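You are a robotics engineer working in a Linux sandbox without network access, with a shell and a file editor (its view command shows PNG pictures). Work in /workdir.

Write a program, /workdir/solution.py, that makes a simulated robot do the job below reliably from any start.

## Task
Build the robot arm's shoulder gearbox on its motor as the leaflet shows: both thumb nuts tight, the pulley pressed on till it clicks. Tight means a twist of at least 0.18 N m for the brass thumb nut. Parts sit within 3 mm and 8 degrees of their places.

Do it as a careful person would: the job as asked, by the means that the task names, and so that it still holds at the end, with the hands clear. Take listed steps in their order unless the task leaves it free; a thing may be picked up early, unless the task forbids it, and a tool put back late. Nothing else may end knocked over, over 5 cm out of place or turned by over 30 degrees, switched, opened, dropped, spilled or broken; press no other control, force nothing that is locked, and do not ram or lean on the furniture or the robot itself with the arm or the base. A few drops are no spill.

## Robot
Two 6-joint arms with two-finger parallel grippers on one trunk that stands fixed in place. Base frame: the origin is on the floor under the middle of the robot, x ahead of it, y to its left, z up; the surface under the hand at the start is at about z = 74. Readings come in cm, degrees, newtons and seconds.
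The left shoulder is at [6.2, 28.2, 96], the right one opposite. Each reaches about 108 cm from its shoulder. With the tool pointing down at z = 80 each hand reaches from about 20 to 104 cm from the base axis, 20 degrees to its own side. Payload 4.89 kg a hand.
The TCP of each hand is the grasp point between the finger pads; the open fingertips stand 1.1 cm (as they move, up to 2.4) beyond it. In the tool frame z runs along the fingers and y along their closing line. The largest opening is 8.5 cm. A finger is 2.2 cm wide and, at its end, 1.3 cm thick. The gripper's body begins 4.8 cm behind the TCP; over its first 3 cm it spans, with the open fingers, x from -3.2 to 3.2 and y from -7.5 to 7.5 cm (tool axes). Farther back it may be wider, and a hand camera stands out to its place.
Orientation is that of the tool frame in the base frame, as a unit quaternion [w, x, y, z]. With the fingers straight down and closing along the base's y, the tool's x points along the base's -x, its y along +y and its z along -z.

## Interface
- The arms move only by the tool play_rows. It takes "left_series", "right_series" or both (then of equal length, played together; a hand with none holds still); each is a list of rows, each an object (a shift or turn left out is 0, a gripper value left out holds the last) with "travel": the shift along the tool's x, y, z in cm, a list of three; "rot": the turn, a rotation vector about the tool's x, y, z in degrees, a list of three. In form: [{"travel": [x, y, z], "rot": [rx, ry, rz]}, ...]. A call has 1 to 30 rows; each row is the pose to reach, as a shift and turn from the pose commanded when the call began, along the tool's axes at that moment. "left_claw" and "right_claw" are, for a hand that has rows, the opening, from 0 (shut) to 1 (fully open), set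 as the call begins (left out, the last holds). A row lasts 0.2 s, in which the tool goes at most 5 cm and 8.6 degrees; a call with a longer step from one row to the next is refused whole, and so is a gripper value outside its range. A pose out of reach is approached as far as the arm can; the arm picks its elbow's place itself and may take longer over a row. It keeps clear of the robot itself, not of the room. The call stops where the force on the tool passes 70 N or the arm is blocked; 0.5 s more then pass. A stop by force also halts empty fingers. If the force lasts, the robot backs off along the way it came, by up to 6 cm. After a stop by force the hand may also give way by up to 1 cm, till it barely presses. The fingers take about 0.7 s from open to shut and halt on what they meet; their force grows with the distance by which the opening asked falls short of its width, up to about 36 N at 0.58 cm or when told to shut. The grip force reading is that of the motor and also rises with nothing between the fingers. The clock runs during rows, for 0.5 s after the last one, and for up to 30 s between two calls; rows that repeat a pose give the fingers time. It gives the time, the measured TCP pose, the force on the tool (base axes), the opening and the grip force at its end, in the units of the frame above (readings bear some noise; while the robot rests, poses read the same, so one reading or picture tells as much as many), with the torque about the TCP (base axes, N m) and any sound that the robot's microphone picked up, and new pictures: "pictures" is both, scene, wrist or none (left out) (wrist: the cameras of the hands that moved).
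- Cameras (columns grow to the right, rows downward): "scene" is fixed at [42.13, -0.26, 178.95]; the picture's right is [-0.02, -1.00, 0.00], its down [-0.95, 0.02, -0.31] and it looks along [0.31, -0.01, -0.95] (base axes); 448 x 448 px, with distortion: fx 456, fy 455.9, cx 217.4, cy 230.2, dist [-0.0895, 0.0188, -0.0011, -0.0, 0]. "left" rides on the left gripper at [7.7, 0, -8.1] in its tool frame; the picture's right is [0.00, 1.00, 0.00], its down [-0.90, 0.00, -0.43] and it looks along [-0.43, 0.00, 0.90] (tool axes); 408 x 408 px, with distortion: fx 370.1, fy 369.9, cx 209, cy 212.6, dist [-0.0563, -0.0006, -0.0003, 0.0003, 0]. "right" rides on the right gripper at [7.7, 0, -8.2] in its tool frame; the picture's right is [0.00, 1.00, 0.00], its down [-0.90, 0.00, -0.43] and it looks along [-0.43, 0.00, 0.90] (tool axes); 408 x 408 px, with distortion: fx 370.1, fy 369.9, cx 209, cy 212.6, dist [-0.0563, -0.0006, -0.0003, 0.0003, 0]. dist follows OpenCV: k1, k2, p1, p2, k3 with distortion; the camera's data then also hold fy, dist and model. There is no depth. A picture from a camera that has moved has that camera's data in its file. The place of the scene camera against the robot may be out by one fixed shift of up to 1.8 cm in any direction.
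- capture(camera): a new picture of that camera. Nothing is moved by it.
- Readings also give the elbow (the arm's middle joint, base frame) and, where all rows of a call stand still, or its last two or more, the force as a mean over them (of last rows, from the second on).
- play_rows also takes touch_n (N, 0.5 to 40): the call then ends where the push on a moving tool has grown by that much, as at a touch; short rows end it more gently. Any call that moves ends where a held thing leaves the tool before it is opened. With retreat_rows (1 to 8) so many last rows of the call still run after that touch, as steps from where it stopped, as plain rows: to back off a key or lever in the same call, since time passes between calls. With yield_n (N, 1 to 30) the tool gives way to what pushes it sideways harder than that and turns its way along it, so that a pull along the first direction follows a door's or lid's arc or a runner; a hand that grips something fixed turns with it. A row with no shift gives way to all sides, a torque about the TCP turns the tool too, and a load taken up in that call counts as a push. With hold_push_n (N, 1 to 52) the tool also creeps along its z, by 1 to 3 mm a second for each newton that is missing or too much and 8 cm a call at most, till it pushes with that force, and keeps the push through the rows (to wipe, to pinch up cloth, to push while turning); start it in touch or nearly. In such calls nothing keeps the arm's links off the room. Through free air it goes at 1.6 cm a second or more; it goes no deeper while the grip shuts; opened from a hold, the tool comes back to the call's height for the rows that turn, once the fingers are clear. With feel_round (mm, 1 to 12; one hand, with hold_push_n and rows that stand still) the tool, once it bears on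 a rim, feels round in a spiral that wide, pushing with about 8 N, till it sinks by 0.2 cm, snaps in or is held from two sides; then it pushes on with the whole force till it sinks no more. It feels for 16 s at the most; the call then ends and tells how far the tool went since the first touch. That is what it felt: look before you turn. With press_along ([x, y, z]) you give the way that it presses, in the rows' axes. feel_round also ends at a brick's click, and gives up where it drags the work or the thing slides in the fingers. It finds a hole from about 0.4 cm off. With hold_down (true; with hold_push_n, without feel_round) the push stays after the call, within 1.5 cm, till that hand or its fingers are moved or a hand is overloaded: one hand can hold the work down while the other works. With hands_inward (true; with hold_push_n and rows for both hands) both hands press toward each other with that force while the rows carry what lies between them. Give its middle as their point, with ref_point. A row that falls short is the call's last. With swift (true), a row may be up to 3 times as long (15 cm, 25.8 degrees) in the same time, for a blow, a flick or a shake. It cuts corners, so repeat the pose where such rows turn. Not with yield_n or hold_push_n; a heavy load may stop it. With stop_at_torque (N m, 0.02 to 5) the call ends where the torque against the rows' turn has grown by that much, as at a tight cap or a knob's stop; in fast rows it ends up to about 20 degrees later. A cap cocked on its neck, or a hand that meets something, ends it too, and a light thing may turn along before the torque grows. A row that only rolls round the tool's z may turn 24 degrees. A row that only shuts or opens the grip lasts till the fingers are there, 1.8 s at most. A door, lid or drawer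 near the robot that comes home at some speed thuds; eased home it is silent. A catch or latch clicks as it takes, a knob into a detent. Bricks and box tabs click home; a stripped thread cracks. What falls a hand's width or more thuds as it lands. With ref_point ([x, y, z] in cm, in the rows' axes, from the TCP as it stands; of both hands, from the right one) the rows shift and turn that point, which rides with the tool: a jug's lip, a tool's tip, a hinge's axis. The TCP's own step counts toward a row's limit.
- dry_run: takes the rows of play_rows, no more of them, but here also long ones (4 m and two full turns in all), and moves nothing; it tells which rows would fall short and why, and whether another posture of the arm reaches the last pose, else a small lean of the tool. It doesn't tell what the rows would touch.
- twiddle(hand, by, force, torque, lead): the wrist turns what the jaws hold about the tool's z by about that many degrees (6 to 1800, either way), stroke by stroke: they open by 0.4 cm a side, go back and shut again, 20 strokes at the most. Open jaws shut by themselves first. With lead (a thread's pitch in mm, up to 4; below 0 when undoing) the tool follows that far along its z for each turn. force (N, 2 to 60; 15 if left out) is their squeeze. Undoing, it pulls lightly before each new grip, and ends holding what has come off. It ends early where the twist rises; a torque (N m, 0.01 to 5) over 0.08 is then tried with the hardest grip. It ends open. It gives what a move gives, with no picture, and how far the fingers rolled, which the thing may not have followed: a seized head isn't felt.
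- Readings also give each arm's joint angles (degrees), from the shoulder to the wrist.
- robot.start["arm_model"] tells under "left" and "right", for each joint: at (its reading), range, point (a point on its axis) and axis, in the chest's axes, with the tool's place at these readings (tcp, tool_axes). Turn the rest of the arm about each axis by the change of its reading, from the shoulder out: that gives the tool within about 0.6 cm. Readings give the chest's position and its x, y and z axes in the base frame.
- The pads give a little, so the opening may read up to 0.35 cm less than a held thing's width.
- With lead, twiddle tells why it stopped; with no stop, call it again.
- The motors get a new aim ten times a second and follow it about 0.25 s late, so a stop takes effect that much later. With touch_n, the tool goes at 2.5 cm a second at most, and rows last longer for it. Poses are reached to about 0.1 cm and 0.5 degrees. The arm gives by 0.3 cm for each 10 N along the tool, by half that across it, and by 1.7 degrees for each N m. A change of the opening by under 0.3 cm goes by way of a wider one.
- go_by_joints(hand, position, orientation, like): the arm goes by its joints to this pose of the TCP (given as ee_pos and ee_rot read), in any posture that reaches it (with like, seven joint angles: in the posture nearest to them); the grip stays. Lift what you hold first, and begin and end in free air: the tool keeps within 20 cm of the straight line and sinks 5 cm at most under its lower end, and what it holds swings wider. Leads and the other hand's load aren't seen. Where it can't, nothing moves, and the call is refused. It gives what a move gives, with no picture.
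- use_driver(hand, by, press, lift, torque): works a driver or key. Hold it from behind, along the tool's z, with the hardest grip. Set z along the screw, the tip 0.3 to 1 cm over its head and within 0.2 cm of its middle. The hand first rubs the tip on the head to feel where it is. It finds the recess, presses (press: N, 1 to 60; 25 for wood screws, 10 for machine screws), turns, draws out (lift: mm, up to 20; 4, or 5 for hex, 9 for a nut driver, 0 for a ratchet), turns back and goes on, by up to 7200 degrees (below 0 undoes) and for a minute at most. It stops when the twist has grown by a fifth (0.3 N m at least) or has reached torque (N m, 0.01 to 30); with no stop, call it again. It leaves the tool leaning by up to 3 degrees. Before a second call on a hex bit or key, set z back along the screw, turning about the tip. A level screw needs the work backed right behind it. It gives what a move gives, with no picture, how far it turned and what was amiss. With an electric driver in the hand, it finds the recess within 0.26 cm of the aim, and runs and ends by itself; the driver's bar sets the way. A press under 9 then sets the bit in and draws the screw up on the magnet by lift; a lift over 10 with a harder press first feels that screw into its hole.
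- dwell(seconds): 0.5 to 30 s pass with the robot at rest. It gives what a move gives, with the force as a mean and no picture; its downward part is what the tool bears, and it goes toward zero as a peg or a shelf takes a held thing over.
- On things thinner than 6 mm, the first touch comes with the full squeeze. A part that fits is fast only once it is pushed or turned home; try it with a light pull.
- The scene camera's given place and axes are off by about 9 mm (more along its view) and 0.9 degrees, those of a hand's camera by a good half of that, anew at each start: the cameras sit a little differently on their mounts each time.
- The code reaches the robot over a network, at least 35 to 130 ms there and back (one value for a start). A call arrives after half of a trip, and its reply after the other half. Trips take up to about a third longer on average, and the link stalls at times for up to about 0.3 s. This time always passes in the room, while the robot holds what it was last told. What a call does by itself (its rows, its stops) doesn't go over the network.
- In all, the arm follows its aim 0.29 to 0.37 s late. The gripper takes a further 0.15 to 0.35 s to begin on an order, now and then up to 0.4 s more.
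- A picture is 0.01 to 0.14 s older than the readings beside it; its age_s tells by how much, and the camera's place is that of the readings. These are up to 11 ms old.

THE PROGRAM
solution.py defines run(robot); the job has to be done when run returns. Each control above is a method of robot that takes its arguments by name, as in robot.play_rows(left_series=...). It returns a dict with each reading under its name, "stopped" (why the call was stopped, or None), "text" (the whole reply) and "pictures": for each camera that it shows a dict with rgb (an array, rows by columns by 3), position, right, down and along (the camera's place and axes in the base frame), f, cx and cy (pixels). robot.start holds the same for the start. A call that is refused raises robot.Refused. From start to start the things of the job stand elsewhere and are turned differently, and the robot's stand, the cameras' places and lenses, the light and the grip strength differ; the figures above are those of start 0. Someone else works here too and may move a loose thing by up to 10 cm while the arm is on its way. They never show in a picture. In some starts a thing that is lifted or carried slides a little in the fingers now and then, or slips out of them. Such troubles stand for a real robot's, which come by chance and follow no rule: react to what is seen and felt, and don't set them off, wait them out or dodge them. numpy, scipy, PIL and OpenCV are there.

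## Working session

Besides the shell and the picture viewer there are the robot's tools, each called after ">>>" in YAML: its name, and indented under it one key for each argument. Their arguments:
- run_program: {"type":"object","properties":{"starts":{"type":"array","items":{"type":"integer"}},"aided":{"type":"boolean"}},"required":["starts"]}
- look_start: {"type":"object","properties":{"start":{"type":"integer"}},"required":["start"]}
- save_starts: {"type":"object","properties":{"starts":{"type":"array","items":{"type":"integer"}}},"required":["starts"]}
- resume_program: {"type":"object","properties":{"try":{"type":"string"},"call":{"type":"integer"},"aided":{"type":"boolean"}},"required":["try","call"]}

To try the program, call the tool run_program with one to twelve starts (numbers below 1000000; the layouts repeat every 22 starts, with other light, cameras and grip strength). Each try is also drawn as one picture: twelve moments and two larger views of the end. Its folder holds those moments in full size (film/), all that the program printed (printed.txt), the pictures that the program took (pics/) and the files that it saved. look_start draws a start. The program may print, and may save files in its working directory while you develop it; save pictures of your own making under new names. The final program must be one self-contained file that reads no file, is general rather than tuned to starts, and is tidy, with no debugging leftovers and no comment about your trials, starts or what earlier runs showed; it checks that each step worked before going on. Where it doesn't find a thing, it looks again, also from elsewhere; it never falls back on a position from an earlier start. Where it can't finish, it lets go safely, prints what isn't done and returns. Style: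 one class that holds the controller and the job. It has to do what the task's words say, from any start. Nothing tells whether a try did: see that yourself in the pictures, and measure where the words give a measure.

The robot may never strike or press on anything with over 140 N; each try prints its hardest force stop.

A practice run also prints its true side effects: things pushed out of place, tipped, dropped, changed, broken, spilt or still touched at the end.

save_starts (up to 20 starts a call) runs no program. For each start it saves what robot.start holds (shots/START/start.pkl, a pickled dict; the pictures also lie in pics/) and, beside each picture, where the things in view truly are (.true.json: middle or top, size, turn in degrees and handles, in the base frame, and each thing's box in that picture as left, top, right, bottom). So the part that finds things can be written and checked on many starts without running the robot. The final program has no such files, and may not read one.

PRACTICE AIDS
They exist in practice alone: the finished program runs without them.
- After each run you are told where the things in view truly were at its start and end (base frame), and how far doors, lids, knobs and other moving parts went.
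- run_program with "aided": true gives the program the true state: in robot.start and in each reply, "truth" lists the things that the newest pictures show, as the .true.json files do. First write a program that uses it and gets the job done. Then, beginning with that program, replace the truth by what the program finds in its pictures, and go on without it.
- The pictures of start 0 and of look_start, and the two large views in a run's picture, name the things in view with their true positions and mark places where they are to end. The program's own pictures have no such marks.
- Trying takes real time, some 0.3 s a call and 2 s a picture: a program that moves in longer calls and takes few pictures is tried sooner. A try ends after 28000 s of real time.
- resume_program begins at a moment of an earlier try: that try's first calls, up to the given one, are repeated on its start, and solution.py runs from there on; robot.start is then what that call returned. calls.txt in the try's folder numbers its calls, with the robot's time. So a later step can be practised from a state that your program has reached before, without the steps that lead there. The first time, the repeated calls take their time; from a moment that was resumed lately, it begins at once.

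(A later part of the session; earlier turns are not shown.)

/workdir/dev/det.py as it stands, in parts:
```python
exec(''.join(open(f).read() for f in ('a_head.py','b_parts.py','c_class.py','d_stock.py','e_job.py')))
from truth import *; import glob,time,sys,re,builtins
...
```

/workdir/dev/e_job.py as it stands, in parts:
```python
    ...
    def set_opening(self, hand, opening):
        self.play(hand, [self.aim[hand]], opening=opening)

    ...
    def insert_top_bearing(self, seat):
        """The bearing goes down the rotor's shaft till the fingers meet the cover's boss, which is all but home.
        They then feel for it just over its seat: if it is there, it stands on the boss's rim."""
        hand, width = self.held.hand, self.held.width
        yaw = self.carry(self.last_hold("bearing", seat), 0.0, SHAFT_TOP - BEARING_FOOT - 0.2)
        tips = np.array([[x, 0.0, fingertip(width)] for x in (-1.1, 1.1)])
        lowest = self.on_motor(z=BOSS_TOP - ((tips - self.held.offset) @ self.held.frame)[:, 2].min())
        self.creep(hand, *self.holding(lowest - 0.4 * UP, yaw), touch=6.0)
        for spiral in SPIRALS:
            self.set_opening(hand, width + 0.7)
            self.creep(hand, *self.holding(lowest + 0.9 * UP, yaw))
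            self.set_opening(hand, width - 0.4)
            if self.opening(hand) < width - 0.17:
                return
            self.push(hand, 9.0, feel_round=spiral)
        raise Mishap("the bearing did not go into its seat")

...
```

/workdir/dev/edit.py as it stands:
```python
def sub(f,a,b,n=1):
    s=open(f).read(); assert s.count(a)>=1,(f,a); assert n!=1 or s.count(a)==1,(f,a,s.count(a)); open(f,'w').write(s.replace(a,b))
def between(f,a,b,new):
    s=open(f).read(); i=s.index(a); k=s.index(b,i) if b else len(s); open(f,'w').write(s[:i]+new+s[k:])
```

>>> run_program:
  starts: [408,353,1074,401,403,405,407,410]
  aided: true

```text
start 408: the program ran to its end; ended at 1081 s after 447 calls; force stops 0; side effects: none; picture: runs/052_start408/film.png
truly, at the start (base frame, cm): steel bearing middle [67.1, 19.9, 74.6], turned 163.0 degrees; steel bearing middle [71.9, 20.0, 74.6], turned -148.0 degrees; orange lobed disc middle [77.1, 47.8, 74.6], turned 39.0 degrees; steel ring pin middle [97.4, 3.6, 75.7], turned 96.0 degrees; steel ring pin middle [92.5, 5.6, 75.7], turned 17.0 degrees; steel ring pin middle [72.2, 11.5, 75.7], turned 56.0 degrees; steel ring pin middle [88.3, -3.2, 75.7], turned 167.0 degrees; steel ring pin middle [65.3, -0.3, 75.7], turned 152.0 degrees; steel ring pin middle [68.2, 24.4, 75.7], turned 123.0 degrees; steel ring pin middle [75.4, -16.5, 74.6], turned -169.0 degrees; teal output rotor middle [73.4, 33.2, 76.8], turned -8.0 degrees; white gearbox cover middle [87.8, 41.4, 74.8], turned -103.0 degrees; brass thumb nut middle [66.8, -13.6, 74.7], turned -8.0 degrees; brass thumb nut middle [82.5, -17.5, 74.7], turned 87.0 degrees; white timing pulley middle [92.4, 19.2, 74.9], turned 18.0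 degrees; shoulder motor middle [81.0, 15.0, 79.3], turned -90.0 degrees
truly, at the end (base frame, cm): steel bearing middle [81.0, 15.0, 84.4], turned -148.0 degrees; steel ring pin middle [97.4, 3.6, 75.7], turned 96.0 degrees; steel ring pin middle [92.5, 5.6, 75.7], turned 17.0 degrees; steel ring pin middle [72.2, 11.5, 75.7], turned 56.0 degrees; steel ring pin middle [88.3, -3.2, 75.7], turned 167.0 degrees; steel ring pin middle [65.3, -0.3, 75.7], turned 152.0 degrees; steel ring pin middle [68.2, 24.4, 75.7], turned 123.0 degrees; steel ring pin middle [75.4, -16.5, 74.6], turned -169.0 degrees; teal output rotor middle [81.0, 15.0, 83.5], turned -31.0 degrees; white gearbox cover middle [80.9, 15.1, 83.7], turned -89.0 degrees; brass thumb nut middle [81.0, 9.2, 84.1], turned -22.0 degrees; brass thumb nut middle [81.0, 20.8, 84.1], turned 106.0 degrees; white timing pulley middle [92.4, 19.2, 74.9], turned 18.0 degrees

start 353: the program ran to its end; ended at 1065 s after 417 calls; force stops 0; side effects: none; picture: runs/052_start353/film.png
truly, at the start (base frame, cm): steel bearing middle [90.7, 24.0, 74.6], turned -66.0 degrees; steel bearing middle [66.4, -6.9, 74.6], turned -164.0 degrees; orange lobed disc middle [95.0, 13.7, 74.6], turned -56.0 degrees; steel ring pin middle [93.0, -15.7, 75.7], turned -38.0 degrees; steel ring pin middle [89.8, -20.8, 75.7], turned 92.0 degrees; steel ring pin middle [78.4, -34.3, 75.7], turned 5.0 degrees; steel ring pin middle [81.2, -12.1, 75.7], turned 175.0 degrees; steel ring pin middle [98.0, 0.1, 75.7], turned -87.0 degrees; steel ring pin middle [85.6, -13.7, 75.7], turned -79.0 degrees; steel ring pin middle [74.1, -31.5, 74.6], turned -2.0 degrees; teal output rotor middle [64.4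, 8.5, 76.8], turned 11.0 degrees; white gearbox cover middle [86.3, 35.8, 74.8], turned -6.0 degrees; brass thumb nut middle [69.4, 1.1, 74.7], turned -44.0 degrees; brass thumb nut middle [98.1, -25.8, 74.7], turned -136.0 degrees; white timing pulley middle [93.5, -9.8, 74.9], turned 111.0 degrees; shoulder motor middle [81.0, 0.0, 79.3], turned -90.0 degrees
truly, at the end (base frame, cm): steel bearing middle [81.0, 0.0, 84.4], turned -89.0 degrees; steel ring pin middle [93.0, -15.7, 75.7], turned -38.0 degrees; steel ring pin middle [89.8, -20.8, 75.7], turned 92.0 degrees; steel ring pin middle [78.4, -34.3, 75.7], turned 5.0 degrees; steel ring pin middle [81.2, -12.1, 75.7], turned 175.0 degrees; steel ring pin middle [98.0, 0.1, 75.7], turned -87.0 degrees; steel ring pin middle [85.6, -13.7, 75.7], turned -79.0 degrees; steel ring pin middle [74.1, -31.5, 74.6], turned -2.0 degrees; teal output rotor middle [81.0, 0.0, 83.5], turned 31.0 degrees; white gearbox cover middle [81.0, 0.0, 83.7], turned -89.0 degrees; brass thumb nut middle [81.0, -5.8, 84.1], turned -74.0 degrees; brass thumb nut middle [81.0, 5.8, 84.1], turned -125.0 degrees; white timing pulley middle [93.5, -9.8, 74.9], turned 111.0 degrees
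Trouble: the cover did not go into its seat.

start 1074: the program ran to its end; ended at 1096 s after 398 calls; force stops 0; side effects: none; picture: runs/052_start1074/film.png
truly, at the start (base frame, cm): steel bearing middle [82.8, -11.0, 74.6], turned 77.0 degrees; steel bearing middle [70.2, 14.5, 74.6], turned -158.0 degrees; orange lobed disc middle [78.7, 15.0, 74.6], turned 25.0 degrees; steel ring pin middle [93.5, -8.9, 75.7], turned -176.0 degrees; steel ring pin middle [68.5, 0.0, 75.7], turned -82.0 degrees; steel ring pin middle [92.6, -16.1, 75.7], turned 6.0 degrees; steel ring pin middle [84.3, -18.7, 75.7], turned 100.0 degrees; steel ring pin middle [65.9, -18.4, 75.7], turned 40.0 degrees; steel ring pin middle [64.0, -12.6, 75.7], turned 41.0 degrees; steel ring pin middle [66.2, 8.6, 75.7], turned -39.0 degrees; teal output rotor middle [64.8, 14.2, 76.8], turned -90.0 degrees; white gearbox cover middle [79.2, 29.5, 74.8], turned -19.0 degrees; brass thumb nut middle [67.1, -5.0, 74.7], turned -60.0 degrees; brass thumb nut middle [67.1, -24.0, 74.7], turned 62.0 degrees; white timing pulley middle [95.1, -25.1, 74.9], turned 158.0 degrees; shoulder motor middle [81.0, 0.0, 79.3], turned -90.0 degrees
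truly, at the end (base frame, cm): steel bearing middle [81.0, 0.0, 84.4], turned -168.0 degrees; steel ring pin middle [93.5, -8.9, 75.7], turned -176.0 degrees; steel ring pin middle [68.5, 0.0, 75.7], turned -82.0 degrees; steel ring pin middle [92.6, -16.1, 75.7], turned 6.0 degrees; steel ring pin middle [84.3, -18.7, 75.7], turned 100.0 degrees; steel ring pin middle [65.9, -18.4, 75.7], turned 40.0 degrees; steel ring pin middle [64.0, -12.6, 75.7], turned 41.0 degrees; steel ring pin middle [66.2, 8.6, 75.7], turned -39.0 degrees; teal output rotor middle [81.0, 0.0, 83.5], turned -89.0 degrees; white gearbox cover middle [81.0, 0.1, 83.7], turned -90.0 degrees; brass thumb nut middle [81.0, -5.8, 84.1], turned -90.0 degrees; brass thumb nut middle [81.0, 5.8, 84.1], turned 82.0 degrees; white timing pulley middle [95.1, -25.1, 74.9], turned 158.0 degrees
Trouble the bearing did not go into its seat

start 401: the program ran to its end; ended at 1390 s after 527 calls; force stops 0; side effects: none; picture: runs/052_start401/film.png
truly, at the start (base frame, cm): steel bearing middle [79.0, -11.5, 74.6], turned -4.0 degrees; steel bearing middle [91.3, -11.0, 74.6], turned -155.0 degrees; orange lobed disc middle [70.7, 31.0, 74.6], turned 28.0 degrees; steel ring pin middle [87.5, -19.9, 75.7], turned 91.0 degrees; steel ring pin middle [71.9, 5.5, 75.7], turned -161.0 degrees; steel ring pin middle [65.3, -4.4, 75.7], turned -68.0 degrees; steel ring pin middle [66.8, -33.2, 75.7], turned -104.0 degrees; steel ring pin middle [68.1, 1.0, 75.7], turned 151.0 degrees; steel ring pin middle [72.8, -4.2, 75.7], turned -139.0 degrees; steel ring pin middle [95.5, -5.1, 75.7], turned 125.0 degrees; teal output rotor middle [79.7, 15.7, 76.8], turned -18.0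 degrees; white gearbox cover middle [91.3, 19.2, 74.8], turned -120.0 degrees; brass thumb nut middle [89.4, -28.3, 74.7], turned -157.0 degrees; brass thumb nut middle [70.0, 13.1, 74.7], turned 102.0 degrees; white timing pulley middle [61.8, -11.2, 74.9], turned -20.0 degrees; shoulder motor middle [81.0, 0.0, 79.3], turned -90.0 degrees
truly, at the end (base frame, cm): steel bearing middle [81.0, 0.0, 84.4], turned -27.0 degrees; steel ring pin middle [87.5, -19.9, 75.7], turned 91.0 degrees; steel ring pin middle [71.9, 5.5, 75.7], turned -161.0 degrees; steel ring pin middle [65.3, -4.4, 75.7], turned -68.0 degrees; steel ring pin middle [66.8, -33.2, 75.7], turned -104.0 degrees; steel ring pin middle [68.1, 1.0, 75.7], turned 151.0 degrees; steel ring pin middle [72.8, -4.2, 75.7], turned -139.0 degrees; steel ring pin middle [95.5, -5.1, 75.7], turned 125.0 degrees; teal output rotor middle [81.0, 0.0, 83.5], turned -32.0 degrees; white gearbox cover middle [81.0, 0.0, 83.7], turned -89.0 degrees; brass thumb nut middle [81.0, 5.8, 84.1], turned -138.0 degrees; brass thumb nut middle [81.0, -5.8, 84.1], turned 44.0 degrees; white timing pulley middle [61.8, -11.2, 74.9], turned -20.0 degrees
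Trouble: the disc slipped out of the fingers.
Trouble: the rotor slid in the fingers.

start 403: the program ran to its end; ended at 974 s after 381 calls; force stops 0; side effects: none; picture: runs/052_start403/film.png
truly, at the start (base frame, cm): steel bearing middle [72.4, 19.6, 74.6], turned 160.0 degrees; steel bearing middle [74.2, 29.6, 74.6], turned -142.0 degrees; orange lobed disc middle [81.5, 39.0, 74.6], turned -14.0 degrees; steel ring pin middle [86.5, -10.8, 75.7], turned -62.0 degrees; steel ring pin middle [72.3, -17.3, 75.7], turned -48.0 degrees; steel ring pin middle [78.5, 22.2, 75.7], turned 13.0 degrees; steel ring pin middle [68.9, -10.3, 75.7], turned -156.0 degrees; steel ring pin middle [85.4, -3.9, 75.7], turned 77.0 degrees; steel ring pin middle [86.6, 25.0, 75.7], turned 21.0 degrees; steel ring pin middle [82.2, 25.8, 75.7], turned -175.0 degrees; teal output rotor middle [70.9, 9.3, 76.8], turned -93.0 degrees; white gearbox cover middle [106.7, 37.1, 74.8], turned -9.0 degrees; brass thumb nut middle [72.6, 2.0, 74.7], turned 82.0 degrees; brass thumb nut middle [99.7, 5.4, 74.7], turned 114.0 degrees; white timing pulley middle [100.2, -7.8, 74.9], turned 168.0 degrees; shoulder motor middle [86.0, 10.0, 79.3], turned -90.0 degrees
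truly, at the end (base frame, cm): steel bearing middle [86.0, 10.0, 84.4], turned 156.0 degrees; orange lobed disc middle [86.0, 9.7, 81.0], turned -90.0 degrees; steel ring pin middle [86.5, -10.8, 75.7], turned -62.0 degrees; steel ring pin middle [72.3, -17.3, 75.7], turned -48.0 degrees; steel ring pin middle [78.5, 22.2, 75.7], turned 13.0 degrees; steel ring pin middle [68.9, -10.3, 75.7], turned -156.0 degrees; steel ring pin middle [85.4, -3.9, 75.7], turned 77.0 degrees; steel ring pin middle [86.6, 25.0, 75.7], turned 21.0 degrees; steel ring pin middle [82.2, 25.8, 75.7], turned -175.0 degrees; teal output rotor middle [86.0, 10.0, 83.5], turned -90.0 degrees; white gearbox cover middle [86.0, 9.9, 83.7], turned -90.0 degrees; brass thumb nut middle [86.0, 4.2, 84.1], turned 68.0 degrees; brass thumb nut middle [86.0, 15.8, 84.1], turned 145.0 degrees; white timing pulley middle [100.2, -7.8, 74.9], turned 168.0 degrees

start 405: the program ran to its end; ended at 1323 s after 505 calls; force stops 0; side effects: none; picture: runs/052_start405/film.png
truly, at the start (base frame, cm): steel bearing middle [73.8, 34.3, 74.6], turned 73.0 degrees; steel bearing middle [69.2, 26.3, 74.6], turned 97.0 degrees; orange lobed disc middle [91.6, 29.2, 74.6], turned 171.0 degrees; steel ring pin middle [67.0, -1.5, 75.7], turned 62.0 degrees; steel ring pin middle [81.5, -16.9, 75.7], turned 121.0 degrees; steel ring pin middle [87.1, -1.7, 75.7], turned 99.0 degrees; steel ring pin middle [76.6, 2.1, 74.8], turned -94.0 degrees; steel ring pin middle [76.7, 11.9, 75.7], turned 24.0 degrees; steel ring pin middle [73.4, 2.1, 75.7], turned 130.0 degrees; steel ring pin middle [87.4, -11.1, 75.7], turned 95.0 degrees; teal output rotor middle [71.2, 16.5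, 76.8], turned 41.0 degrees; white gearbox cover middle [86.7, 44.2, 74.8], turned 49.0 degrees; brass thumb nut middle [98.4, 20.7, 74.7], turned -155.0 degrees; brass thumb nut middle [98.5, 9.4, 74.7], turned -62.0 degrees; white timing pulley middle [72.1, -7.1, 74.9], turned -168.0 degrees
truly, at the end (base frame, cm): steel bearing middle [85.9, 15.0, 84.4], turned 67.0 degrees; steel ring pin middle [67.0, -1.5, 75.7], turned 62.0 degrees; steel ring pin middle [81.5, -16.9, 75.7], turned 121.0 degrees; steel ring pin middle [87.1, -1.7, 75.7], turned 99.0 degrees; steel ring pin middle [76.6, 2.1, 74.8], turned -94.0 degrees; steel ring pin middle [76.7, 11.9, 75.7], turned 24.0 degrees; steel ring pin middle [73.4, 2.1, 75.7], turned 130.0 degrees; steel ring pin middle [87.4, -11.1, 75.7], turned 95.0 degrees; teal output rotor middle [85.9, 15.0, 83.5], turned 27.0 degrees; white gearbox cover middle [85.9, 15.0, 83.7], turned 90.0 degrees; brass thumb nut middle [86.0, 9.2, 84.1], turned -159.0 degrees; brass thumb nut middle [85.9, 20.8, 84.1], turned -126.0 degrees; white timing pulley middle [72.1, -7.1, 74.9], turned -168.0 degrees

start 407: the program ran to its end; ended at 1060 s after 440 calls; force stops 0; side effects: none; picture: runs/052_start407/film.png
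truly, at the start (base frame, cm): steel bearing middle [69.1, -1.3, 74.6], turned 132.0 degrees; steel bearing middle [92.7, 35.6, 74.6], turned -33.0 degrees; orange lobed disc middle [68.0, 25.0, 74.6], turned -165.0 degrees; steel ring pin middle [99.6, -10.0, 75.7], turned 142.0 degrees; steel ring pin middle [69.7, 17.4, 75.7], turned -87.0 degrees; steel ring pin middle [69.7, 6.7, 75.7], turned 8.0 degrees; steel ring pin middle [79.6, -3.4, 75.7], turned 145.0 degrees; steel ring pin middle [95.4, 14.7, 75.7], turned -19.0 degrees; steel ring pin middle [72.0, 13.5, 75.7], turned -101.0 degrees; steel ring pin middle [80.3, -14.1, 75.7], turned 81.0 degrees; teal output rotor middle [69.4, 38.2, 76.8], turned -39.0 degrees; white gearbox cover middle [81.5, 31.9, 74.8], turned 173.0 degrees; brass thumb nut middle [65.2, 3.2, 74.7], turned -90.0 degrees; brass thumb nut middle [88.8, -9.6, 74.7], turned 118.0 degrees; white timing pulley middle [92.3, 1.8, 74.9], turned 133.0 degrees; shoulder motor middle [81.0, 10.0, 79.3], turned -90.0 degrees
truly, at the end (base frame, cm): steel bearing middle [81.0, 10.0, 84.4], turned 150.0 degrees; steel ring pin middle [99.6, -10.0, 75.7], turned 142.0 degrees; steel ring pin middle [69.7, 17.4, 75.7], turned -87.0 degrees; steel ring pin middle [69.7, 6.7, 75.7], turned 8.0 degrees; steel ring pin middle [79.6, -3.4, 75.7], turned 145.0 degrees; steel ring pin middle [95.4, 14.7, 75.7], turned -19.0 degrees; steel ring pin middle [72.0, 13.5, 75.7], turned -101.0 degrees; steel ring pin middle [80.3, -14.1, 75.7], turned 81.0 degrees; teal output rotor middle [81.0, 10.0, 83.5], turned -89.0 degrees; white gearbox cover middle [80.9, 10.1, 83.7], turned 90.0 degrees; brass thumb nut middle [81.0, 4.2, 84.1], turned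 -127.0 degrees; brass thumb nut middle [81.0, 15.8, 84.1], turned 98.0 degrees; white timing pulley middle [92.3, 1.8, 74.9], turned 133.0 degrees

start 410: the program ran to its end; ended at 1450 s after 565 calls; force stops 0; side effects: none; picture: runs/052_start410/film.png
truly, at the start (base frame, cm): steel bearing middle [92.8, 27.9, 74.6], turned -59.0 degrees; steel bearing middle [101.9, -9.7, 74.6], turned -158.0 degrees; orange lobed disc middle [72.5, -13.1, 74.6], turned 96.0 degrees; steel ring pin middle [97.6, -10.1, 75.7], turned -89.0 degrees; steel ring pin middle [86.4, -28.7, 75.7], turned -154.0 degrees; steel ring pin middle [72.5, -4.2, 75.7], turned 38.0 degrees; steel ring pin middle [77.9, -11.5, 75.7], turned -108.0 degrees; steel ring pin middle [72.8, -0.5, 75.7], turned -26.0 degrees; steel ring pin middle [89.2, -35.1, 75.7], turned -23.0 degrees; steel ring pin middle [89.8, -19.9, 75.7], turned 73.0 degrees; teal output rotor middle [72.1, 15.2, 76.8], turned 102.0 degrees; white gearbox cover middle [84.0, 13.5, 74.8], turned 60.0 degrees; brass thumb nut middle [72.6, -38.3, 74.7], turned -51.0 degrees; brass thumb nut middle [71.2, -32.8, 74.7], turned -96.0 degrees; white timing pulley middle [91.2, -27.3, 74.9], turned 78.0 degrees; shoulder motor middle [86.0, -5.0, 79.3], turned -90.0 degrees
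truly, at the end (base frame, cm): steel bearing middle [86.0, -5.0, 84.4], turned -144.0 degrees; steel ring pin middle [97.6, -10.1, 75.7], turned -89.0 degrees; steel ring pin middle [86.4, -28.7, 75.7], turned -154.0 degrees; steel ring pin middle [72.5, -4.2, 75.7], turned 38.0 degrees; steel ring pin middle [77.9, -11.5, 75.7], turned -108.0 degrees; steel ring pin middle [72.8, -0.5, 75.7], turned -26.0 degrees; steel ring pin middle [89.2, -35.1, 75.7], turned -23.0 degrees; steel ring pin middle [89.8, -19.9, 75.7], turned 73.0 degrees; teal output rotor middle [86.0, -5.0, 83.5], turned 89.0 degrees; white gearbox cover middle [86.0, -5.0, 83.7], turned 90.0 degrees; brass thumb nut middle [86.0, -10.8, 84.1], turned -51.0 degrees; brass thumb nut middle [86.0, 0.8, 84.1], turned -99.0 degrees; white timing pulley middle [91.2, -27.3, 74.9], turned 78.0 degrees
Trouble: the nut slipped out of the fingers.
```

```bash
cd /workdir/runs; for d in 052_start*; do echo "== $d $(grep -c 'RESULT.*True' $d/out.txt) true, $(grep -c 'RESULT.*False' $d/out.txt) false, feels: $(sed -n '/regripped/,$p' $d/out.txt | grep -c feel_round)"; grep -h "Traceback\|WITHDRAWN" $d/out.txt | tr '\n' ' '; echo; done; sed -n '/WITHDRAW TEST/,$p' 052_start408/out.txt | cut -c1-220; sed -n '/WITHDRAW TEST/,$p' 052_start405/out.txt | cut -c1-220; grep -B22 -A8 "Trouble the bearing" 052_start1074/out.txt | cut -c1-250
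```

```text
== 052_start1074 1 true, 1 false, feels: 3
WITHDRAWN False WITHDRAWN False 
== 052_start353 0 true, 0 false, feels: 0
WITHDRAWN False WITHDRAWN False 
== 052_start401 4 true, 0 false, feels: 0
WITHDRAWN False WITHDRAWN False 
== 052_start403 0 true, 0 false, feels: 0
WITHDRAWN False WITHDRAWN False 
== 052_start405 4 true, 0 false, feels: 0
WITHDRAWN False WITHDRAWN False 
== 052_start407 4 true, 0 false, feels: 0
WITHDRAWN False WITHDRAWN False 
== 052_start408 4 true, 0 false, feels: 0
WITHDRAWN False WITHDRAWN False 
== 052_start410 4 true, 0 false, feels: 0
WITHDRAWN False WITHDRAWN False 
WITHDRAW TEST 1.94 1.19
   #424 t=1048.0 play_rows l {'left_claw': 0.3105882352941176} pos=[81.04, 14.99, 87.78] F=[0.4, 0.7, -0.4] w=2.62 | 
   #425 t=1049.0 play_rows l {} pos=[81.04, 14.99, 87.78] F=[0.1, 0.1, -0.1] w=2.62 | 
   #426 t=1050.6 play_rows l {'touch_n': 10.0} pos=[81.1, 14.99, 89.77] F=[-0.5, -0.3, -0.1] w=2.62 | 
   #427 t=1051.6 play_rows l {} pos=[81.13, 14.97, 93.52] F=[-0.9, 0.4, 0.0] w=2.62 | 
WITHDRAWN False
inspect 429 bearing [81.   15.01 83.71] [-0.1   0.02  0.  ] -0.0 0.58 0.69
   truth [('bearing', [81.0, 14.8, 81.0]), ('bearing', [81.0, 15.0, 84.4]), ('rotor', [81.0, 15.0, 83.5]), ('cover', [80.9, 15.1, 83.7]), ('motor', [81.0, 15.0, 79.3])]
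WITHDRAW TEST 1.19 1.18
   #439 t=1068.3 play_rows l {} pos=[81.04, 14.97, 87.83] F=[-0.7, -0.7, -0.2] w=1.18 | 
   #440 t=1069.8 play_rows l {'touch_n': 10.0} pos=[81.04, 14.98, 88.25] F=[-0.4, -1.2, -1.8] w=1.18 | stopped in row 4 (left hand): TOUCH
release 440 bearing [81.   14.99 85.32]
   #441 t=1070.9 play_rows l {'left_claw': 0.22117647058823528} pos=[81.06, 14.98, 88.28] F=[0.1, -0.4, 0.1] w=1.84 | 
   #442 t=1072.3 play_rows l {} pos=[81.05, 14.99, 90.34] F=[-0.4, 0.4, -0.3] w=1.88 | 
   #443 t=1073.3 play_rows l {} pos=[81.02, 14.92, 93.44] F=[-0.3, 0.6, 1.4] w=1.84 | 
WITHDRAWN False
inspect 445 bearing [81.   15.01 83.71] [-0.03  0.01  0.  ] -0.0 0.68 0.69
   truth [('bearing', [81.0, 14.8, 81.0]), ('bearing', [81.0, 15.0, 84.4]), ('rotor', [81.0, 15.0, 83.5]), ('cover', [80.9, 15.1, 83.7]), ('motor', [81.0, 15.0, 79.3])]
DONE 1080.9 447
WITHDRAW TEST 1.94 1.19
   #482 t=1289.1 play_rows l {'left_claw': 0.3105882352941176} pos=[85.95, 15.06, 87.76] F=[0.1, 0.6, 0.3] w=2.69 | 
   #483 t=1290.1 play_rows l {} pos=[85.95, 15.06, 87.76] F=[-0.3, 0.1, 0.2] w=2.69 | 
   #484 t=1291.9 play_rows l {'touch_n': 10.0} pos=[86.08, 14.95, 89.82] F=[-0.3, 0.3, 0.2] w=2.69 | 
   #485 t=1292.9 play_rows l {} pos=[85.73, 15.0, 93.41] F=[-0.3, -0.2, -0.2] w=2.69 | 
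WITHDRAWN False
inspect 487 bearing [85.98 15.02 83.75] [-0.07 -0.01  0.  ] -0.0 0.58 0.58
   truth [('bearing', [85.9, 15.0, 84.4]), ('bearing', [86.0, 14.8, 81.0]), ('rotor', [85.9, 15.0, 83.5]), ('cover', [85.9, 15.0, 83.7]), ('motor', [85.9, 15.0, 79.3])]
WITHDRAW TEST 1.19 1.21
   #497 t=1309.5 play_rows l {} pos=[85.95, 15.02, 87.67] F=[-0.5, 1.1, 0.1] w=1.21 | 
   #498 t=1311.0 play_rows l {'touch_n': 10.0} pos=[85.96, 14.99, 88.17] F=[-1.0, 1.1, -2.1] w=1.21 | stopped in row 4 (left hand): TOUCH
release 498 bearing [85.96 14.99 85.32]
   #499 t=1312.4 play_rows l {'left_claw': 0.22470588235294117} pos=[85.96, 14.99, 88.18] F=[0.4, -0.8, 0.0] w=1.89 | 
   #500 t=1313.8 play_rows l {} pos=[85.96, 15.0, 90.16] F=[0.5, 0.3, -0.8] w=1.89 | 
   #501 t=1314.8 play_rows l {} pos=[85.84, 15.0, 93.48] F=[-0.2, 0.3, 1.0] w=1.89 | 
WITHDRAWN False
inspect 503 bearing [85.98 15.02 83.75] [-0.06  0.03  0.  ] 0.0 0.57 0.53
   truth [('bearing', [85.9, 15.0, 84.4]), ('bearing', [86.0, 14.8, 81.0]), ('rotor', [85.9, 15.0, 83.5]), ('cover', [85.9, 15.0, 83.7]), ('motor', [85.9, 15.0, 79.3])]
DONE 1322.7 505
inspect 327 bearing [81.    0.01 83.75] [-0.07  0.04  0.  ] 0.0 0.64 0.69
   truth [('bearing', [81.0, -0.3, 81.0]), ('bearing', [80.9, 0.0, 84.4]), ('rotor', [81.0, 0.0, 83.5]), ('cover', [81.0, 0.1, 83.7]), ('motor', [81.0, 0.0, 79.3])]
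RESULT 0 True
regripped 1.99
TRIAL 1 [ 0.08 -0.14  0.  ]
   #340 t=1003.4 play_rows l {'touch_n': 5.0} pos=[81.07, -0.1, 88.01] F=[0.0, 1.0, 0.6] w=1.99 | 
   #341 t=1004.7 play_rows l {'touch_n': 6.0} pos=[81.15, -0.07, 87.72] F=[-1.3, 1.7, 1.4] w=1.99 | 
   #342 t=1006.2 play_rows l {'touch_n': 6.0} pos=[81.13, -0.07, 87.72] F=[-0.1, -0.2, 0.5] w=1.99 | stopped in row 3 (left hand): TOUCH
   #343 t=1007.4 play_rows l {'left_claw': 0.3164705882352941} pos=[81.13, -0.07, 87.72] F=[0.0, 0.1, -0.5] w=2.68 | 
   #344 t=1008.4 play_rows l {'touch_n': 5.0} pos=[81.13, -0.07, 87.72] F=[-0.1, -0.7, 0.3] w=2.68 | 
   #345 t=1009.8 play_rows l {'left_claw': 0.18705882352941175} pos=[81.18, -0.12, 87.74] F=[-0.8, 1.1, 0.7] w=2.0 | 
   #346 t=1013.6 play_rows l {'hold_push_n': 9.0, 'feel_round': 2.0} pos=[81.18, -0.07, 86.88] F=[0.2, 0.2, 0.5] w=2.0 | the left tool went since the first touch: [0.03, 0.01, -0.71] stopped in row 3 (left hand): it sank and bears again, or is held f
   #347 t=1015.0 play_rows l {'left_claw': 0.3164705882352941} pos=[81.18, -0.07, 86.88] F=[1.0, 0.7, -0.4] w=2.64 | 
   #348 t=1016.3 play_rows l {'touch_n': 5.0} pos=[81.12, -0.18, 87.3] F=[0.0, -0.3, -0.2] w=2.64 | 
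   #349 t=1017.7 play_rows l {'touch_n': 5.0} pos=[81.19, -0.09, 87.77] F=[0.0, -1.0, -0.4] w=2.64 | 
   #350 t=1019.1 play_rows l {'left_claw': 0.18705882352941175} pos=[81.2, -0.08, 87.76] F=[0.2, 0.8, -0.6] w=2.02 | 
   #351 t=1022.8 play_rows l {'hold_push_n': 9.0, 'feel_round': 3.0} pos=[81.21, -0.09, 86.87] F=[-0.5, -0.3, 0.7] w=2.02 | the left tool went since the first touch: [0.02, -0.02, -0.83] stopped in row 3 (left hand): it sank and bears again, or is he
   #352 t=1024.2 play_rows l {'left_claw': 0.3164705882352941} pos=[81.21, -0.09, 86.87] F=[0.1, -0.1, 0.0] w=2.63 | 
   #353 t=1025.5 play_rows l {'touch_n': 5.0} pos=[81.14, -0.17, 87.29] F=[0.3, 0.9, -0.1] w=2.63 | 
   #354 t=1026.9 play_rows l {'touch_n': 5.0} pos=[81.08, -0.08, 87.72] F=[1.0, 0.1, 0.9] w=2.63 | 
   #355 t=1028.3 play_rows l {'left_claw': 0.18705882352941175} pos=[81.09, -0.06, 87.73] F=[0.3, 0.2, -0.4] w=2.01 | 
   #356 t=1032.3 play_rows l {'hold_push_n': 9.0, 'feel_round': 4.0} pos=[81.14, 0.02, 86.91] F=[-0.1, -0.6, 0.5] w=2.01 | the left tool went since the first touch: [0.02, 0.0, -0.72] stopped in row 3 (left hand): it sank and bears again, or is held 
Trouble the bearing did not go into its seat
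release 356 bearing [81.09  0.01 83.63]
inspect 361 bearing [81.    0.01 83.75] [ 0.23 -0.08  0.  ] 0.0 0.7 0.83
inspect 363 bearing [81.    0.01 83.75] [0.24 0.17 0.  ] 0.0 0.71 0.78
inspect 365 bearing [81.    0.01 83.75] [ 0.05 -0.22  0.  ] 0.0 0.67 0.81
   truth [('bearing', [81.0, -0.3, 81.1]), ('bearing', [81.0, 0.0, 85.0]), ('rotor', [81.0, 0.0, 83.6]), ('cover', [81.0, 0.1, 83.7]), ('motor', [81.0, 0.0, 79.3])]
RESULT 1 False
WITHDRAW TEST 1.94 1.17
   #375 t=1062.1 play_rows l {'left_claw': 0.3105882352941176} pos=[81.06, 0.05, 87.91] F=[0.8, 0.4, 0.0] w=2.69 | 
```

```bash
cd /workdir/runs; for d in 050_start*; do echo "== $d grip $(grep '^gripped' $d/out.txt | tail -1 | awk '{print $NF}')"; sed -n '/regripped/,$p' $d/out.txt | grep "feel_round\|RESULT" | sed 's/.*feel_round.: \([0-9.]*\)} pos=\(\[[^]]*\]\).*w=\([0-9.]*\).*touch: \(\[[^]]*\]\).*/  feel \1 \2 w\3 \4/' | tr '\n' ' '; echo; done | cut -c1-600; grep '^gripped' 052_start1074/out.txt | tail -1; grep -A3 "regripped" 052_start353/out.txt 052_start403/out.txt | cut -c1-200
```

```text
== 050_start1013 grip 23.0
RESULT 0 True RESULT 1 True RESULT 2 True RESULT 3 True 
== 050_start1061 grip 22.8
RESULT 0 True RESULT 1 True RESULT 2 True RESULT 3 True 
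== 050_start1074 grip 20.0
RESULT 0 True RESULT 1 True   feel 2.0 [80.97, 0.12, 86.87] w1.95 [0.01, 0.31, -0.85] RESULT 2 True RESULT 3 True 
== 050_start240 grip 21.5
RESULT 0 True RESULT 1 True RESULT 2 True RESULT 3 True 
== 050_start241 grip 23.1
RESULT 0 True RESULT 1 True RESULT 2 True RESULT 3 True 
== 050_start243 grip 40.7
RESULT 0 True RESULT 1 True RESULT 2 True RESULT 3 True 
== 050_start249 grip 23.4
RESULT 0 True RESULT 1 True RESULT 2 True RESULT 3 True 
== 050_start253 grip 21.7
RESULT 0 True RESULT 1 True RESULT 2 True RESULT 3 True 
== 050_start318 grip 23.0
RESULT 0 True RESULT 1 True RESULT 2 True RESULT 3 True 
== 050_start320 grip 45.0
RESULT 0 True RESULT 1 True RESULT 2 True RESULT 3 True 
== 050_start321 grip 24.2
RESULT 0 True RESULT 1 True RESULT 2 True RESULT 3 True 
== 050_start353 grip 18.9
RESULT 0 True RESULT 1 True RESULT 2 True RESULT 3 True 
gripped 281 1.97 [ 0.06 -0.    2.98] 20.1
052_start353/out.txt:regripped 1.21
052_start353/out.txt-release 382 bearing [80.92  0.01 84.44]
052_start353/out.txt-WITHDRAW TEST 1.94 1.2
052_start353/out.txt-   #394 t=1033.6 play_rows l {'left_claw': 0.3105882352941176} pos=[80.98, -0.04, 88.04] F=[0.9, 0.1, 0.6] w=2.68 | 
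--
052_start403/out.txt:regripped 1.15
052_start403/out.txt-release 346 bearing [85.98  9.97 84.43]
052_start403/out.txt-WITHDRAW TEST 1.94 1.17
052_start403/out.txt-   #358 t=942.1 play_rows l {'left_claw': 0.3105882352941176} pos=[85.87, 10.05, 87.9] F=[0.4, -0.7, 0.8] w=2.67 | 
```

```bash
cd /workdir/dev; cat > /tmp/fix2.py <<'EOF'
from edit import *
sub('e_job.py','self.set_opening(hand, width - 0.4)','self.set_opening(hand, width - 0.55)  # the full squeeze, yet clear of the shaft')
EOF
PYTHONPATH=. python /tmp/fix2.py; cat a_head.py b_parts.py c_class.py d_stock.py e_job.py > ../solution.py; python -m py_compile ../solution.py; awk 'length>120' ../solution.py | wc -l; python -m pyflakes ../solution.py 2>&1 | head; mkdir -p good6; cp a_head.py b_parts.py c_class.py d_stock.py e_job.py ../solution.py good6/; grep -n '"bearing": ' -A3 b_parts.py; nproc; uptime; ps aux --sort=-%cpu | head -5 | cut -c1-160; ls -ld --time-style=full-iso ../runs/052_start*/calls.txt ../runs/051_start*/calls.txt | awk '{print $7,$9}' | sort
```

```text
0
python3.13: No module named pyflakes
86:    "bearing": upright(["red"], 1.0, 2.0, 0.5, face=circles([0, 0, 1.3], 0.81, 36),
87-                       body=[column(0, 1.0, 0.0, 1.3)], shape=[column(0, 0.95, 1.2, 1.3)]),
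88-    "pin": upright(["steel", "white"], 0.6, 1.2, 2.45, least=0.8, face=circles([0, 0, 3.36], 0.54, 32),
89-                   body=[column(0, 0.6, 0.0, 3.4)], shape=[column(0, 0.6, 3.3, 3.4)], tint="glint"),
--
104:NEEDED = {"bearing": 2, "disc": 1, "pin": 7, "rotor": 1, "cover": 1, "nut": 2, "pulley": 1}
105-MOTOR_POSTS = [column(0, 0.3, 0.0, CAM_TIP)] + [
106-    post for x in (STUD_RADIUS, -STUD_RADIUS)
107-    for post in (column(x, 0.7, 0.0, STANDOFF_TOP), column(x, 0.4, STANDOFF_TOP, STUD_TOP))]
2
 04:30:04 up 12:11,  0 users,  load average: 0.25, 0.23, 0.55
USER       PID %CPU %MEM    VSZ   RSS TTY      STAT START   TIME COMMAND
agent    16808 50.0  0.1   7112  4232 ?        R    04:30   0:00 ps aux --sort=-%cpu
agent    16793  2.3  0.0   5600  2664 ?        S    04:30   0:00 bash /dev/fd/3
root         1  0.9  0.3  69188 14064 ?        S<Ll Dec21   6:54 /process_api --firecracker-init --addr 0.0.0.0:2024 --max-ws-buffer-size 32768 --block-local-co
00:00:00.000000000 ../runs/051_start400/calls.txt
00:00:00.000000000 ../runs/051_start401/calls.txt
00:00:00.000000000 ../runs/051_start402/calls.txt
00:00:00.000000000 ../runs/051_start403/calls.txt
00:00:00.000000000 ../runs/051_start404/calls.txt
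00:00:00.000000000 ../runs/051_start405/calls.txt
00:00:00.000000000 ../runs/051_start406/calls.txt
00:00:00.000000000 ../runs/051_start407/calls.txt
00:00:00.000000000 ../runs/051_start408/calls.txt
00:00:00.000000000 ../runs/051_start409/calls.txt
00:00:00.000000000 ../runs/051_start410/calls.txt
00:00:00.000000000 ../runs/051_start411/calls.txt
00:00:00.000000000 ../runs/052_start1074/calls.txt
00:00:00.000000000 ../runs/052_start353/calls.txt
00:00:00.000000000 ../runs/052_start401/calls.txt
00:00:00.000000000 ../runs/052_start403/calls.txt
00:00:00.000000000 ../runs/052_start405/calls.txt
00:00:00.000000000 ../runs/052_start407/calls.txt
00:00:00.000000000 ../runs/052_start408/calls.txt
00:00:00.000000000 ../runs/052_start410/calls.txt
```

>>> run_program:
  starts: [412,413,414,415,416,417]

```text
start 412: the program ran to its end; ended at 1890 s after 776 calls; force stops 0; side effects: none; picture: runs/053_start412/film.png
truly, at the start (base frame, cm): steel bearing middle [90.3, 22.2, 74.6], turned 147.0 degrees; steel bearing middle [81.0, 25.1, 74.6], turned -88.0 degrees; orange lobed disc middle [71.8, 7.2, 74.6], turned -169.0 degrees; steel ring pin middle [86.5, -6.8, 75.7], turned -136.0 degrees; steel ring pin middle [98.0, -14.2, 75.7], turned -39.0 degrees; steel ring pin middle [78.9, 18.6, 75.7], turned -132.0 degrees; steel ring pin middle [70.8, -14.3, 75.7], turned 35.0 degrees; steel ring pin middle [93.4, -10.2, 75.7], turned 110.0 degrees; steel ring pin middle [70.6, -2.1, 75.7], turned 4.0 degrees; steel ring pin middle [90.2, -6.9, 75.7], turned -56.0 degrees; teal output rotor middle [78.7, 34.5, 76.8], turned -163.0 degrees; white gearbox cover middle [91.5, 35.7, 74.8], turned 161.0 degrees; brass thumb nut middle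 [77.5, -31.3, 74.7], turned -9.0 degrees; brass thumb nut middle [98.5, 5.6, 74.7], turned -172.0 degrees; white timing pulley middle [89.2, -17.5, 74.9], turned -3.0 degrees; shoulder motor middle [86.0, 5.0, 79.3], turned -90.0 degrees
truly, at the end (base frame, cm): steel ring pin middle [82.9, 5.7, 81.1], turned -55.0 degrees; white gearbox cover middle [85.9, 5.0, 83.7], turned 90.0 degrees; brass thumb nut middle [86.0, -0.8, 84.1], turned -99.0 degrees; brass thumb nut middle [86.0, 10.8, 84.1], turned -164.0 degrees; white timing pulley middle [86.0, 5.0, 86.1], turned 31.0 degrees
Trouble: the pin slipped out of the fingers.
Trouble: the fingers missed the cover.
Trouble: the nut slipped out of the fingers.
The gearbox is built: both nuts are tight and the pulley has clicked.

start 413: the program ran to its end; ended at 1333 s after 601 calls; force stops 0; side effects: none; picture: runs/053_start413/film.png
truly, at the start (base frame, cm): steel bearing middle [68.0, 26.8, 74.6], turned -106.0 degrees; steel bearing middle [72.8, 2.3, 74.6], turned 1.0 degrees; orange lobed disc middle [68.8, 38.9, 74.6], turned -159.0 degrees; steel ring pin middle [96.2, 4.9, 75.7], turned 156.0 degrees; steel ring pin middle [90.4, 9.8, 75.7], turned 161.0 degrees; steel ring pin middle [66.7, 4.9, 75.7], turned -123.0 degrees; steel ring pin middle [69.5, 0.6, 75.7], turned -20.0 degrees; steel ring pin middle [69.4, 22.5, 75.7], turned -139.0 degrees; steel ring pin middle [94.5, -9.1, 75.7], turned -83.0 degrees; steel ring pin middle [90.6, -21.5, 75.7], turned -31.0 degrees; teal output rotor middle [72.8, 47.0, 76.8], turned 123.0 degrees; white gearbox cover middle [80.8, 30.0, 74.8], turned 97.0 degrees; brass thumb nut middle [66.2, -15.0, 74.7],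 turned -39.0 degrees; brass thumb nut middle [96.2, 20.2, 74.7], turned 66.0 degrees; white timing pulley middle [75.5, -26.4, 74.9], turned 166.0 degrees; shoulder motor middle [81.0, 10.0, 79.3], turned -90.0 degrees
truly, at the end (base frame, cm): steel ring pin middle [77.9, 10.7, 81.1], turned -1.0 degrees; white gearbox cover middle [80.9, 10.1, 83.7], turned 90.0 degrees; brass thumb nut middle [81.0, 4.2, 84.1], turned -38.0 degrees; brass thumb nut middle [81.0, 15.8, 84.1], turned 54.0 degrees; white timing pulley middle [81.0, 10.0, 86.1], turned -150.0 degrees
The gearbox is built: both nuts are tight and the pulley has clicked.

start 414: the program ran to its end; ended at 1374 s after 551 calls; force stops 0; side effects: none; picture: runs/053_start414/film.png
truly, at the start (base frame, cm): steel bearing middle [82.8, -11.0, 74.6], turned 77.0 degrees; steel bearing middle [70.2, 14.5, 74.6], turned -158.0 degrees; orange lobed disc middle [78.7, 15.0, 74.6], turned 25.0 degrees; steel ring pin middle [93.5, -8.9, 75.7], turned -176.0 degrees; steel ring pin middle [68.5, 0.0, 75.7], turned -82.0 degrees; steel ring pin middle [92.6, -16.1, 75.7], turned 6.0 degrees; steel ring pin middle [84.3, -18.7, 75.7], turned 100.0 degrees; steel ring pin middle [65.9, -18.4, 75.7], turned 40.0 degrees; steel ring pin middle [64.0, -12.6, 75.7], turned 41.0 degrees; steel ring pin middle [66.2, 8.6, 75.7], turned -39.0 degrees; teal output rotor middle [64.8, 14.2, 76.8], turned -90.0 degrees; white gearbox cover middle [79.2, 29.5, 74.8], turned -19.0 degrees; brass thumb nut middle [67.1, -5.0, 74.7], turned -60.0 degrees; brass thumb nut middle [67.1, -24.0, 74.7], turned 62.0 degrees; white timing pulley middle [95.1, -25.1, 74.9], turned 158.0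 degrees; shoulder motor middle [81.0, 0.0, 79.3], turned -90.0 degrees
truly, at the end (base frame, cm): steel bearing middle [81.0, 0.0, 84.4], turned 30.0 degrees; steel ring pin middle [78.5, -2.0, 81.1], turned 123.0 degrees; teal output rotor middle [81.0, 0.0, 83.5], turned -90.0 degrees; white gearbox cover middle [81.0, 0.0, 83.7], turned -90.0 degrees; brass thumb nut middle [81.0, -5.8, 84.1], turned -90.0 degrees; brass thumb nut middle [81.0, 5.8, 84.1], turned 85.0 degrees; white timing pulley middle [81.0, 0.0, 86.1], turned 150.0 degrees
The gearbox is built: both nuts are tight and the pulley has clicked.

start 415: the program ran to its end; ended at 1646 s after 690 calls; force stops 0; side effects: none; picture: runs/053_start415/film.png
truly, at the start (base frame, cm): steel bearing middle [81.2, 26.8, 74.6], turned 161.0 degrees; steel bearing middle [93.7, 43.8, 74.6], turned 65.0 degrees; orange lobed disc middle [84.2, 32.2, 74.6], turned -90.0 degrees; steel ring pin middle [77.4, 12.7, 75.7], turned -154.0 degrees; steel ring pin middle [95.1, 11.0, 75.7], turned 11.0 degrees; steel ring pin middle [96.2, -0.1, 75.7], turned 143.0 degrees; steel ring pin middle [75.2, 3.5, 75.7], turned -65.0 degrees; steel ring pin middle [96.1, 15.5, 75.7], turned 138.0 degrees; steel ring pin middle [71.6, 20.1, 75.7], turned 53.0 degrees; steel ring pin middle [85.7, -18.3, 75.7], turned 11.0 degrees; teal output rotor middle [87.5, 41.7, 76.8], turned 33.0 degrees; white gearbox cover middle [95.3, 28.4, 74.8], turned -104.0 degrees; brass thumb nut middle [88.5, -10.9, 74.7], turned 46.0 degrees; brass thumb nut middle [101.0, 8.6, 74.7], turned -34.0 degrees; white timing pulley middle [93.0, -16.9, 74.9], turned 103.0 degrees; shoulder motor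 middle [86.0, 10.0, 79.3], turned -90.0 degrees
truly, at the end (base frame, cm): steel ring pin middle [82.8, 10.7, 81.1], turned -152.0 degrees; white gearbox cover middle [86.0, 9.9, 83.7], turned -90.0 degrees; brass thumb nut middle [86.0, 4.2, 84.1], turned 28.0 degrees; brass thumb nut middle [86.0, 15.8, 84.1], turned -22.0 degrees; white timing pulley middle [86.0, 10.0, 86.1], turned 150.0 degrees
Trouble: the fingers missed the nut.
The gearbox is built: both nuts are tight and the pulley has clicked.

start 416: the program ran to its end; ended at 2079 s after 902 calls; force stops 0; side effects: none; picture: runs/053_start416/film.png
truly, at the start (base frame, cm): steel bearing middle [86.9, 29.7, 74.6], turned 4.0 degrees; steel bearing middle [81.0, 22.8, 74.6], turned 106.0 degrees; orange lobed disc middle [74.5, 30.5, 74.6], turned 176.0 degrees; steel ring pin middle [70.0, 4.5, 75.7], turned -93.0 degrees; steel ring pin middle [92.4, -1.3, 75.7], turned -119.0 degrees; steel ring pin middle [79.0, -25.1, 75.7], turned 101.0 degrees; steel ring pin middle [96.8, -13.4, 75.7], turned 125.0 degrees; steel ring pin middle [83.4, -12.2, 75.7], turned -108.0 degrees; steel ring pin middle [85.6, -15.4, 75.7], turned 51.0 degrees; steel ring pin middle [70.1, -4.1, 75.7], turned -9.0 degrees; teal output rotor middle [86.8, 23.7, 76.8], turned 164.0 degrees; white gearbox cover middle [88.0, 44.8, 74.8], turned -105.0 degrees; brass thumb nut middle [71.5, 17.1, 74.7], turned 100.0 degrees; brass thumb nut middle [91.7, -8.8, 74.7], turned -86.0 degrees; white timing pulley middle [94.5, -22.4, 74.9], turned 13.0 degrees; shoulder motor middle [86.0, 10.0, 79.3], turned -90.0 degrees
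truly, at the end (base frame, cm): steel ring pin middle [82.9, 10.7, 81.1], turned 11.0 degrees; white gearbox cover middle [86.0, 10.1, 83.7], turned -90.0 degrees; brass thumb nut middle [86.0, 15.8, 84.1], turned 154.0 degrees; brass thumb nut middle [86.0, 4.2, 84.1], turned -124.0 degrees; white timing pulley middle [86.0, 10.0, 86.1], turned 30.0 degrees
Trouble: the bearing slid in the fingers.
Trouble: the fingers missed the disc.
Trouble: the pin slipped out of the fingers.
Trouble: the pin slipped out of the fingers.
Trouble: the nut slipped out of the fingers.
The gearbox is built: both nuts are tight and the pulley has clicked.

start 417: the program ran to its end; ended at 1335 s after 567 calls; force stops 0; side effects: none; picture: runs/053_start417/film.png
truly, at the start (base frame, cm): steel bearing middle [91.1, 29.3, 74.6], turned -11.0 degrees; steel bearing middle [66.8, 17.7, 74.6], turned 50.0 degrees; orange lobed disc middle [78.1, 15.1, 74.6], turned -142.0 degrees; steel ring pin middle [95.0, -37.2, 75.7], turned 87.0 degrees; steel ring pin middle [87.7, -27.5, 75.7], turned 92.0 degrees; steel ring pin middle [81.2, -28.5, 75.7], turned -167.0 degrees; steel ring pin middle [68.3, -33.5, 75.7], turned -27.0 degrees; steel ring pin middle [91.2, -18.1, 75.7], turned 26.0 degrees; steel ring pin middle [70.8, -8.0, 75.7], turned 85.0 degrees; steel ring pin middle [80.9, -18.3, 75.7], turned -21.0 degrees; teal output rotor middle [96.5, 2.7, 76.8], turned -119.0 degrees; white gearbox cover middle [92.9, 14.6, 74.8], turned -88.0 degrees; brass thumb nut middle [94.6, -4.8, 74.7], turned 156.0 degrees; brass thumb nut middle [86.0, -17.8, 74.7], turned 157.0 degrees; white timing pulley middle [68.0, -13.0, 74.9], turned -170.0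 degrees
truly, at the end (base frame, cm): steel bearing middle [81.0, -5.0, 84.4], turned -30.0 degrees; steel ring pin middle [77.9, -4.3, 81.1], turned 2.0 degrees; teal output rotor middle [81.0, -5.0, 83.5], turned -151.0 degrees; white gearbox cover middle [81.0, -4.9, 83.7], turned -90.0 degrees; brass thumb nut middle [81.0, 0.8, 84.1], turned 109.0 degrees; brass thumb nut middle [81.0, -10.8, 84.1], turned 132.0 degrees; white timing pulley middle [81.0, -5.0, 86.1], turned -150.0 degrees
The gearbox is built: both nuts are tight and the pulley has clicked.
```

```bash
cd /workdir/dev; cat t44.py; ls ../runs/053_start412 ../runs/053_start412/film; ls ../runs/053_start412/pics | wc -l
```

```text
exec(open('det.py').read())
import json
M={0:(81,10),1:(81,0),2:(86,15),3:(81,10),14:(86,-5),15:(86,5),16:(86,5),17:(81,10),18:(81,0),19:(86,10),20:(86,10),21:(81,-5),12:(81,15),5:(81,0),4:(81,-5),7:(86,10),10:(86,5),11:(81,10)}
def motor(st):
    m=[t for t in truth(st) if 'motor' in t['name']]
    return np.r_[m[0]['centre'][:2] if m else M[st%22],80.4]
rows=[]
for d in sorted(glob.glob(sys.argv[1])):
    st=int(d.split('start')[1]); P=motor(st); C=[]
    for f in sorted(glob.glob(d+'/pics/*.json')):
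        J=json.load(open(f))
        if 'scene' in f or 'true' in f or abs(J['position'][2]-100.5)>0.9 or J['along'][2]>-0.87: continue
        v=Record(position=np.array(J['position']),axes=np.array([J[k] for k in ('right','down','along')]).T,dist=J['dist'],focal=np.array([J['f'],J['fy']]),centre=np.array([J['cx'],J['cy']]))
        if abs(np.linalg.norm((v.position-P)[:2])-7.7)>0.9: continue
        im=cv2.imread(f[:-5]+'.png'); x,y=project(v,P+2.5*UP).astype(int)
        c=np.pad(im,((150,150),(150,150),(0,0)))[y+50:y+250,x+50:x+250].copy(); b,g,r=np.moveaxis(c.astype(float),-1,0)
        C.append((c,((g>1.5*r)&(g>0.85*b)).mean(),((r>1.8*b)&(r>1.4*g)).mean(),f))
    k=max(i for i,c in enumerate(C) if c[1]>0.08 and c[2]>0.005)
    kk=max(i for i,c in enumerate(C[:k]) if c[1]<0.01 and c[2]>0.05)
    for i in (kk,k,-2): 
        c=C[i][0]; cv2.putText(c,str(st),(3,14),0,0.5,(0,255,255),1); rows.append(c)
mont(rows,'/tmp/m.png',6,1.2)
../runs/053_start412:
calls.txt
film
film.png
pics
printed.txt
solution.py

../runs/053_start412/film:
00_0s.png
01_46s.png
02_94s.png
03_136s.png
04_245s.png
05_379s.png
06_581s.png
07_774s.png
08_956s.png
09_1122s.png
10_1540s.png
11_1890s.png
270
```

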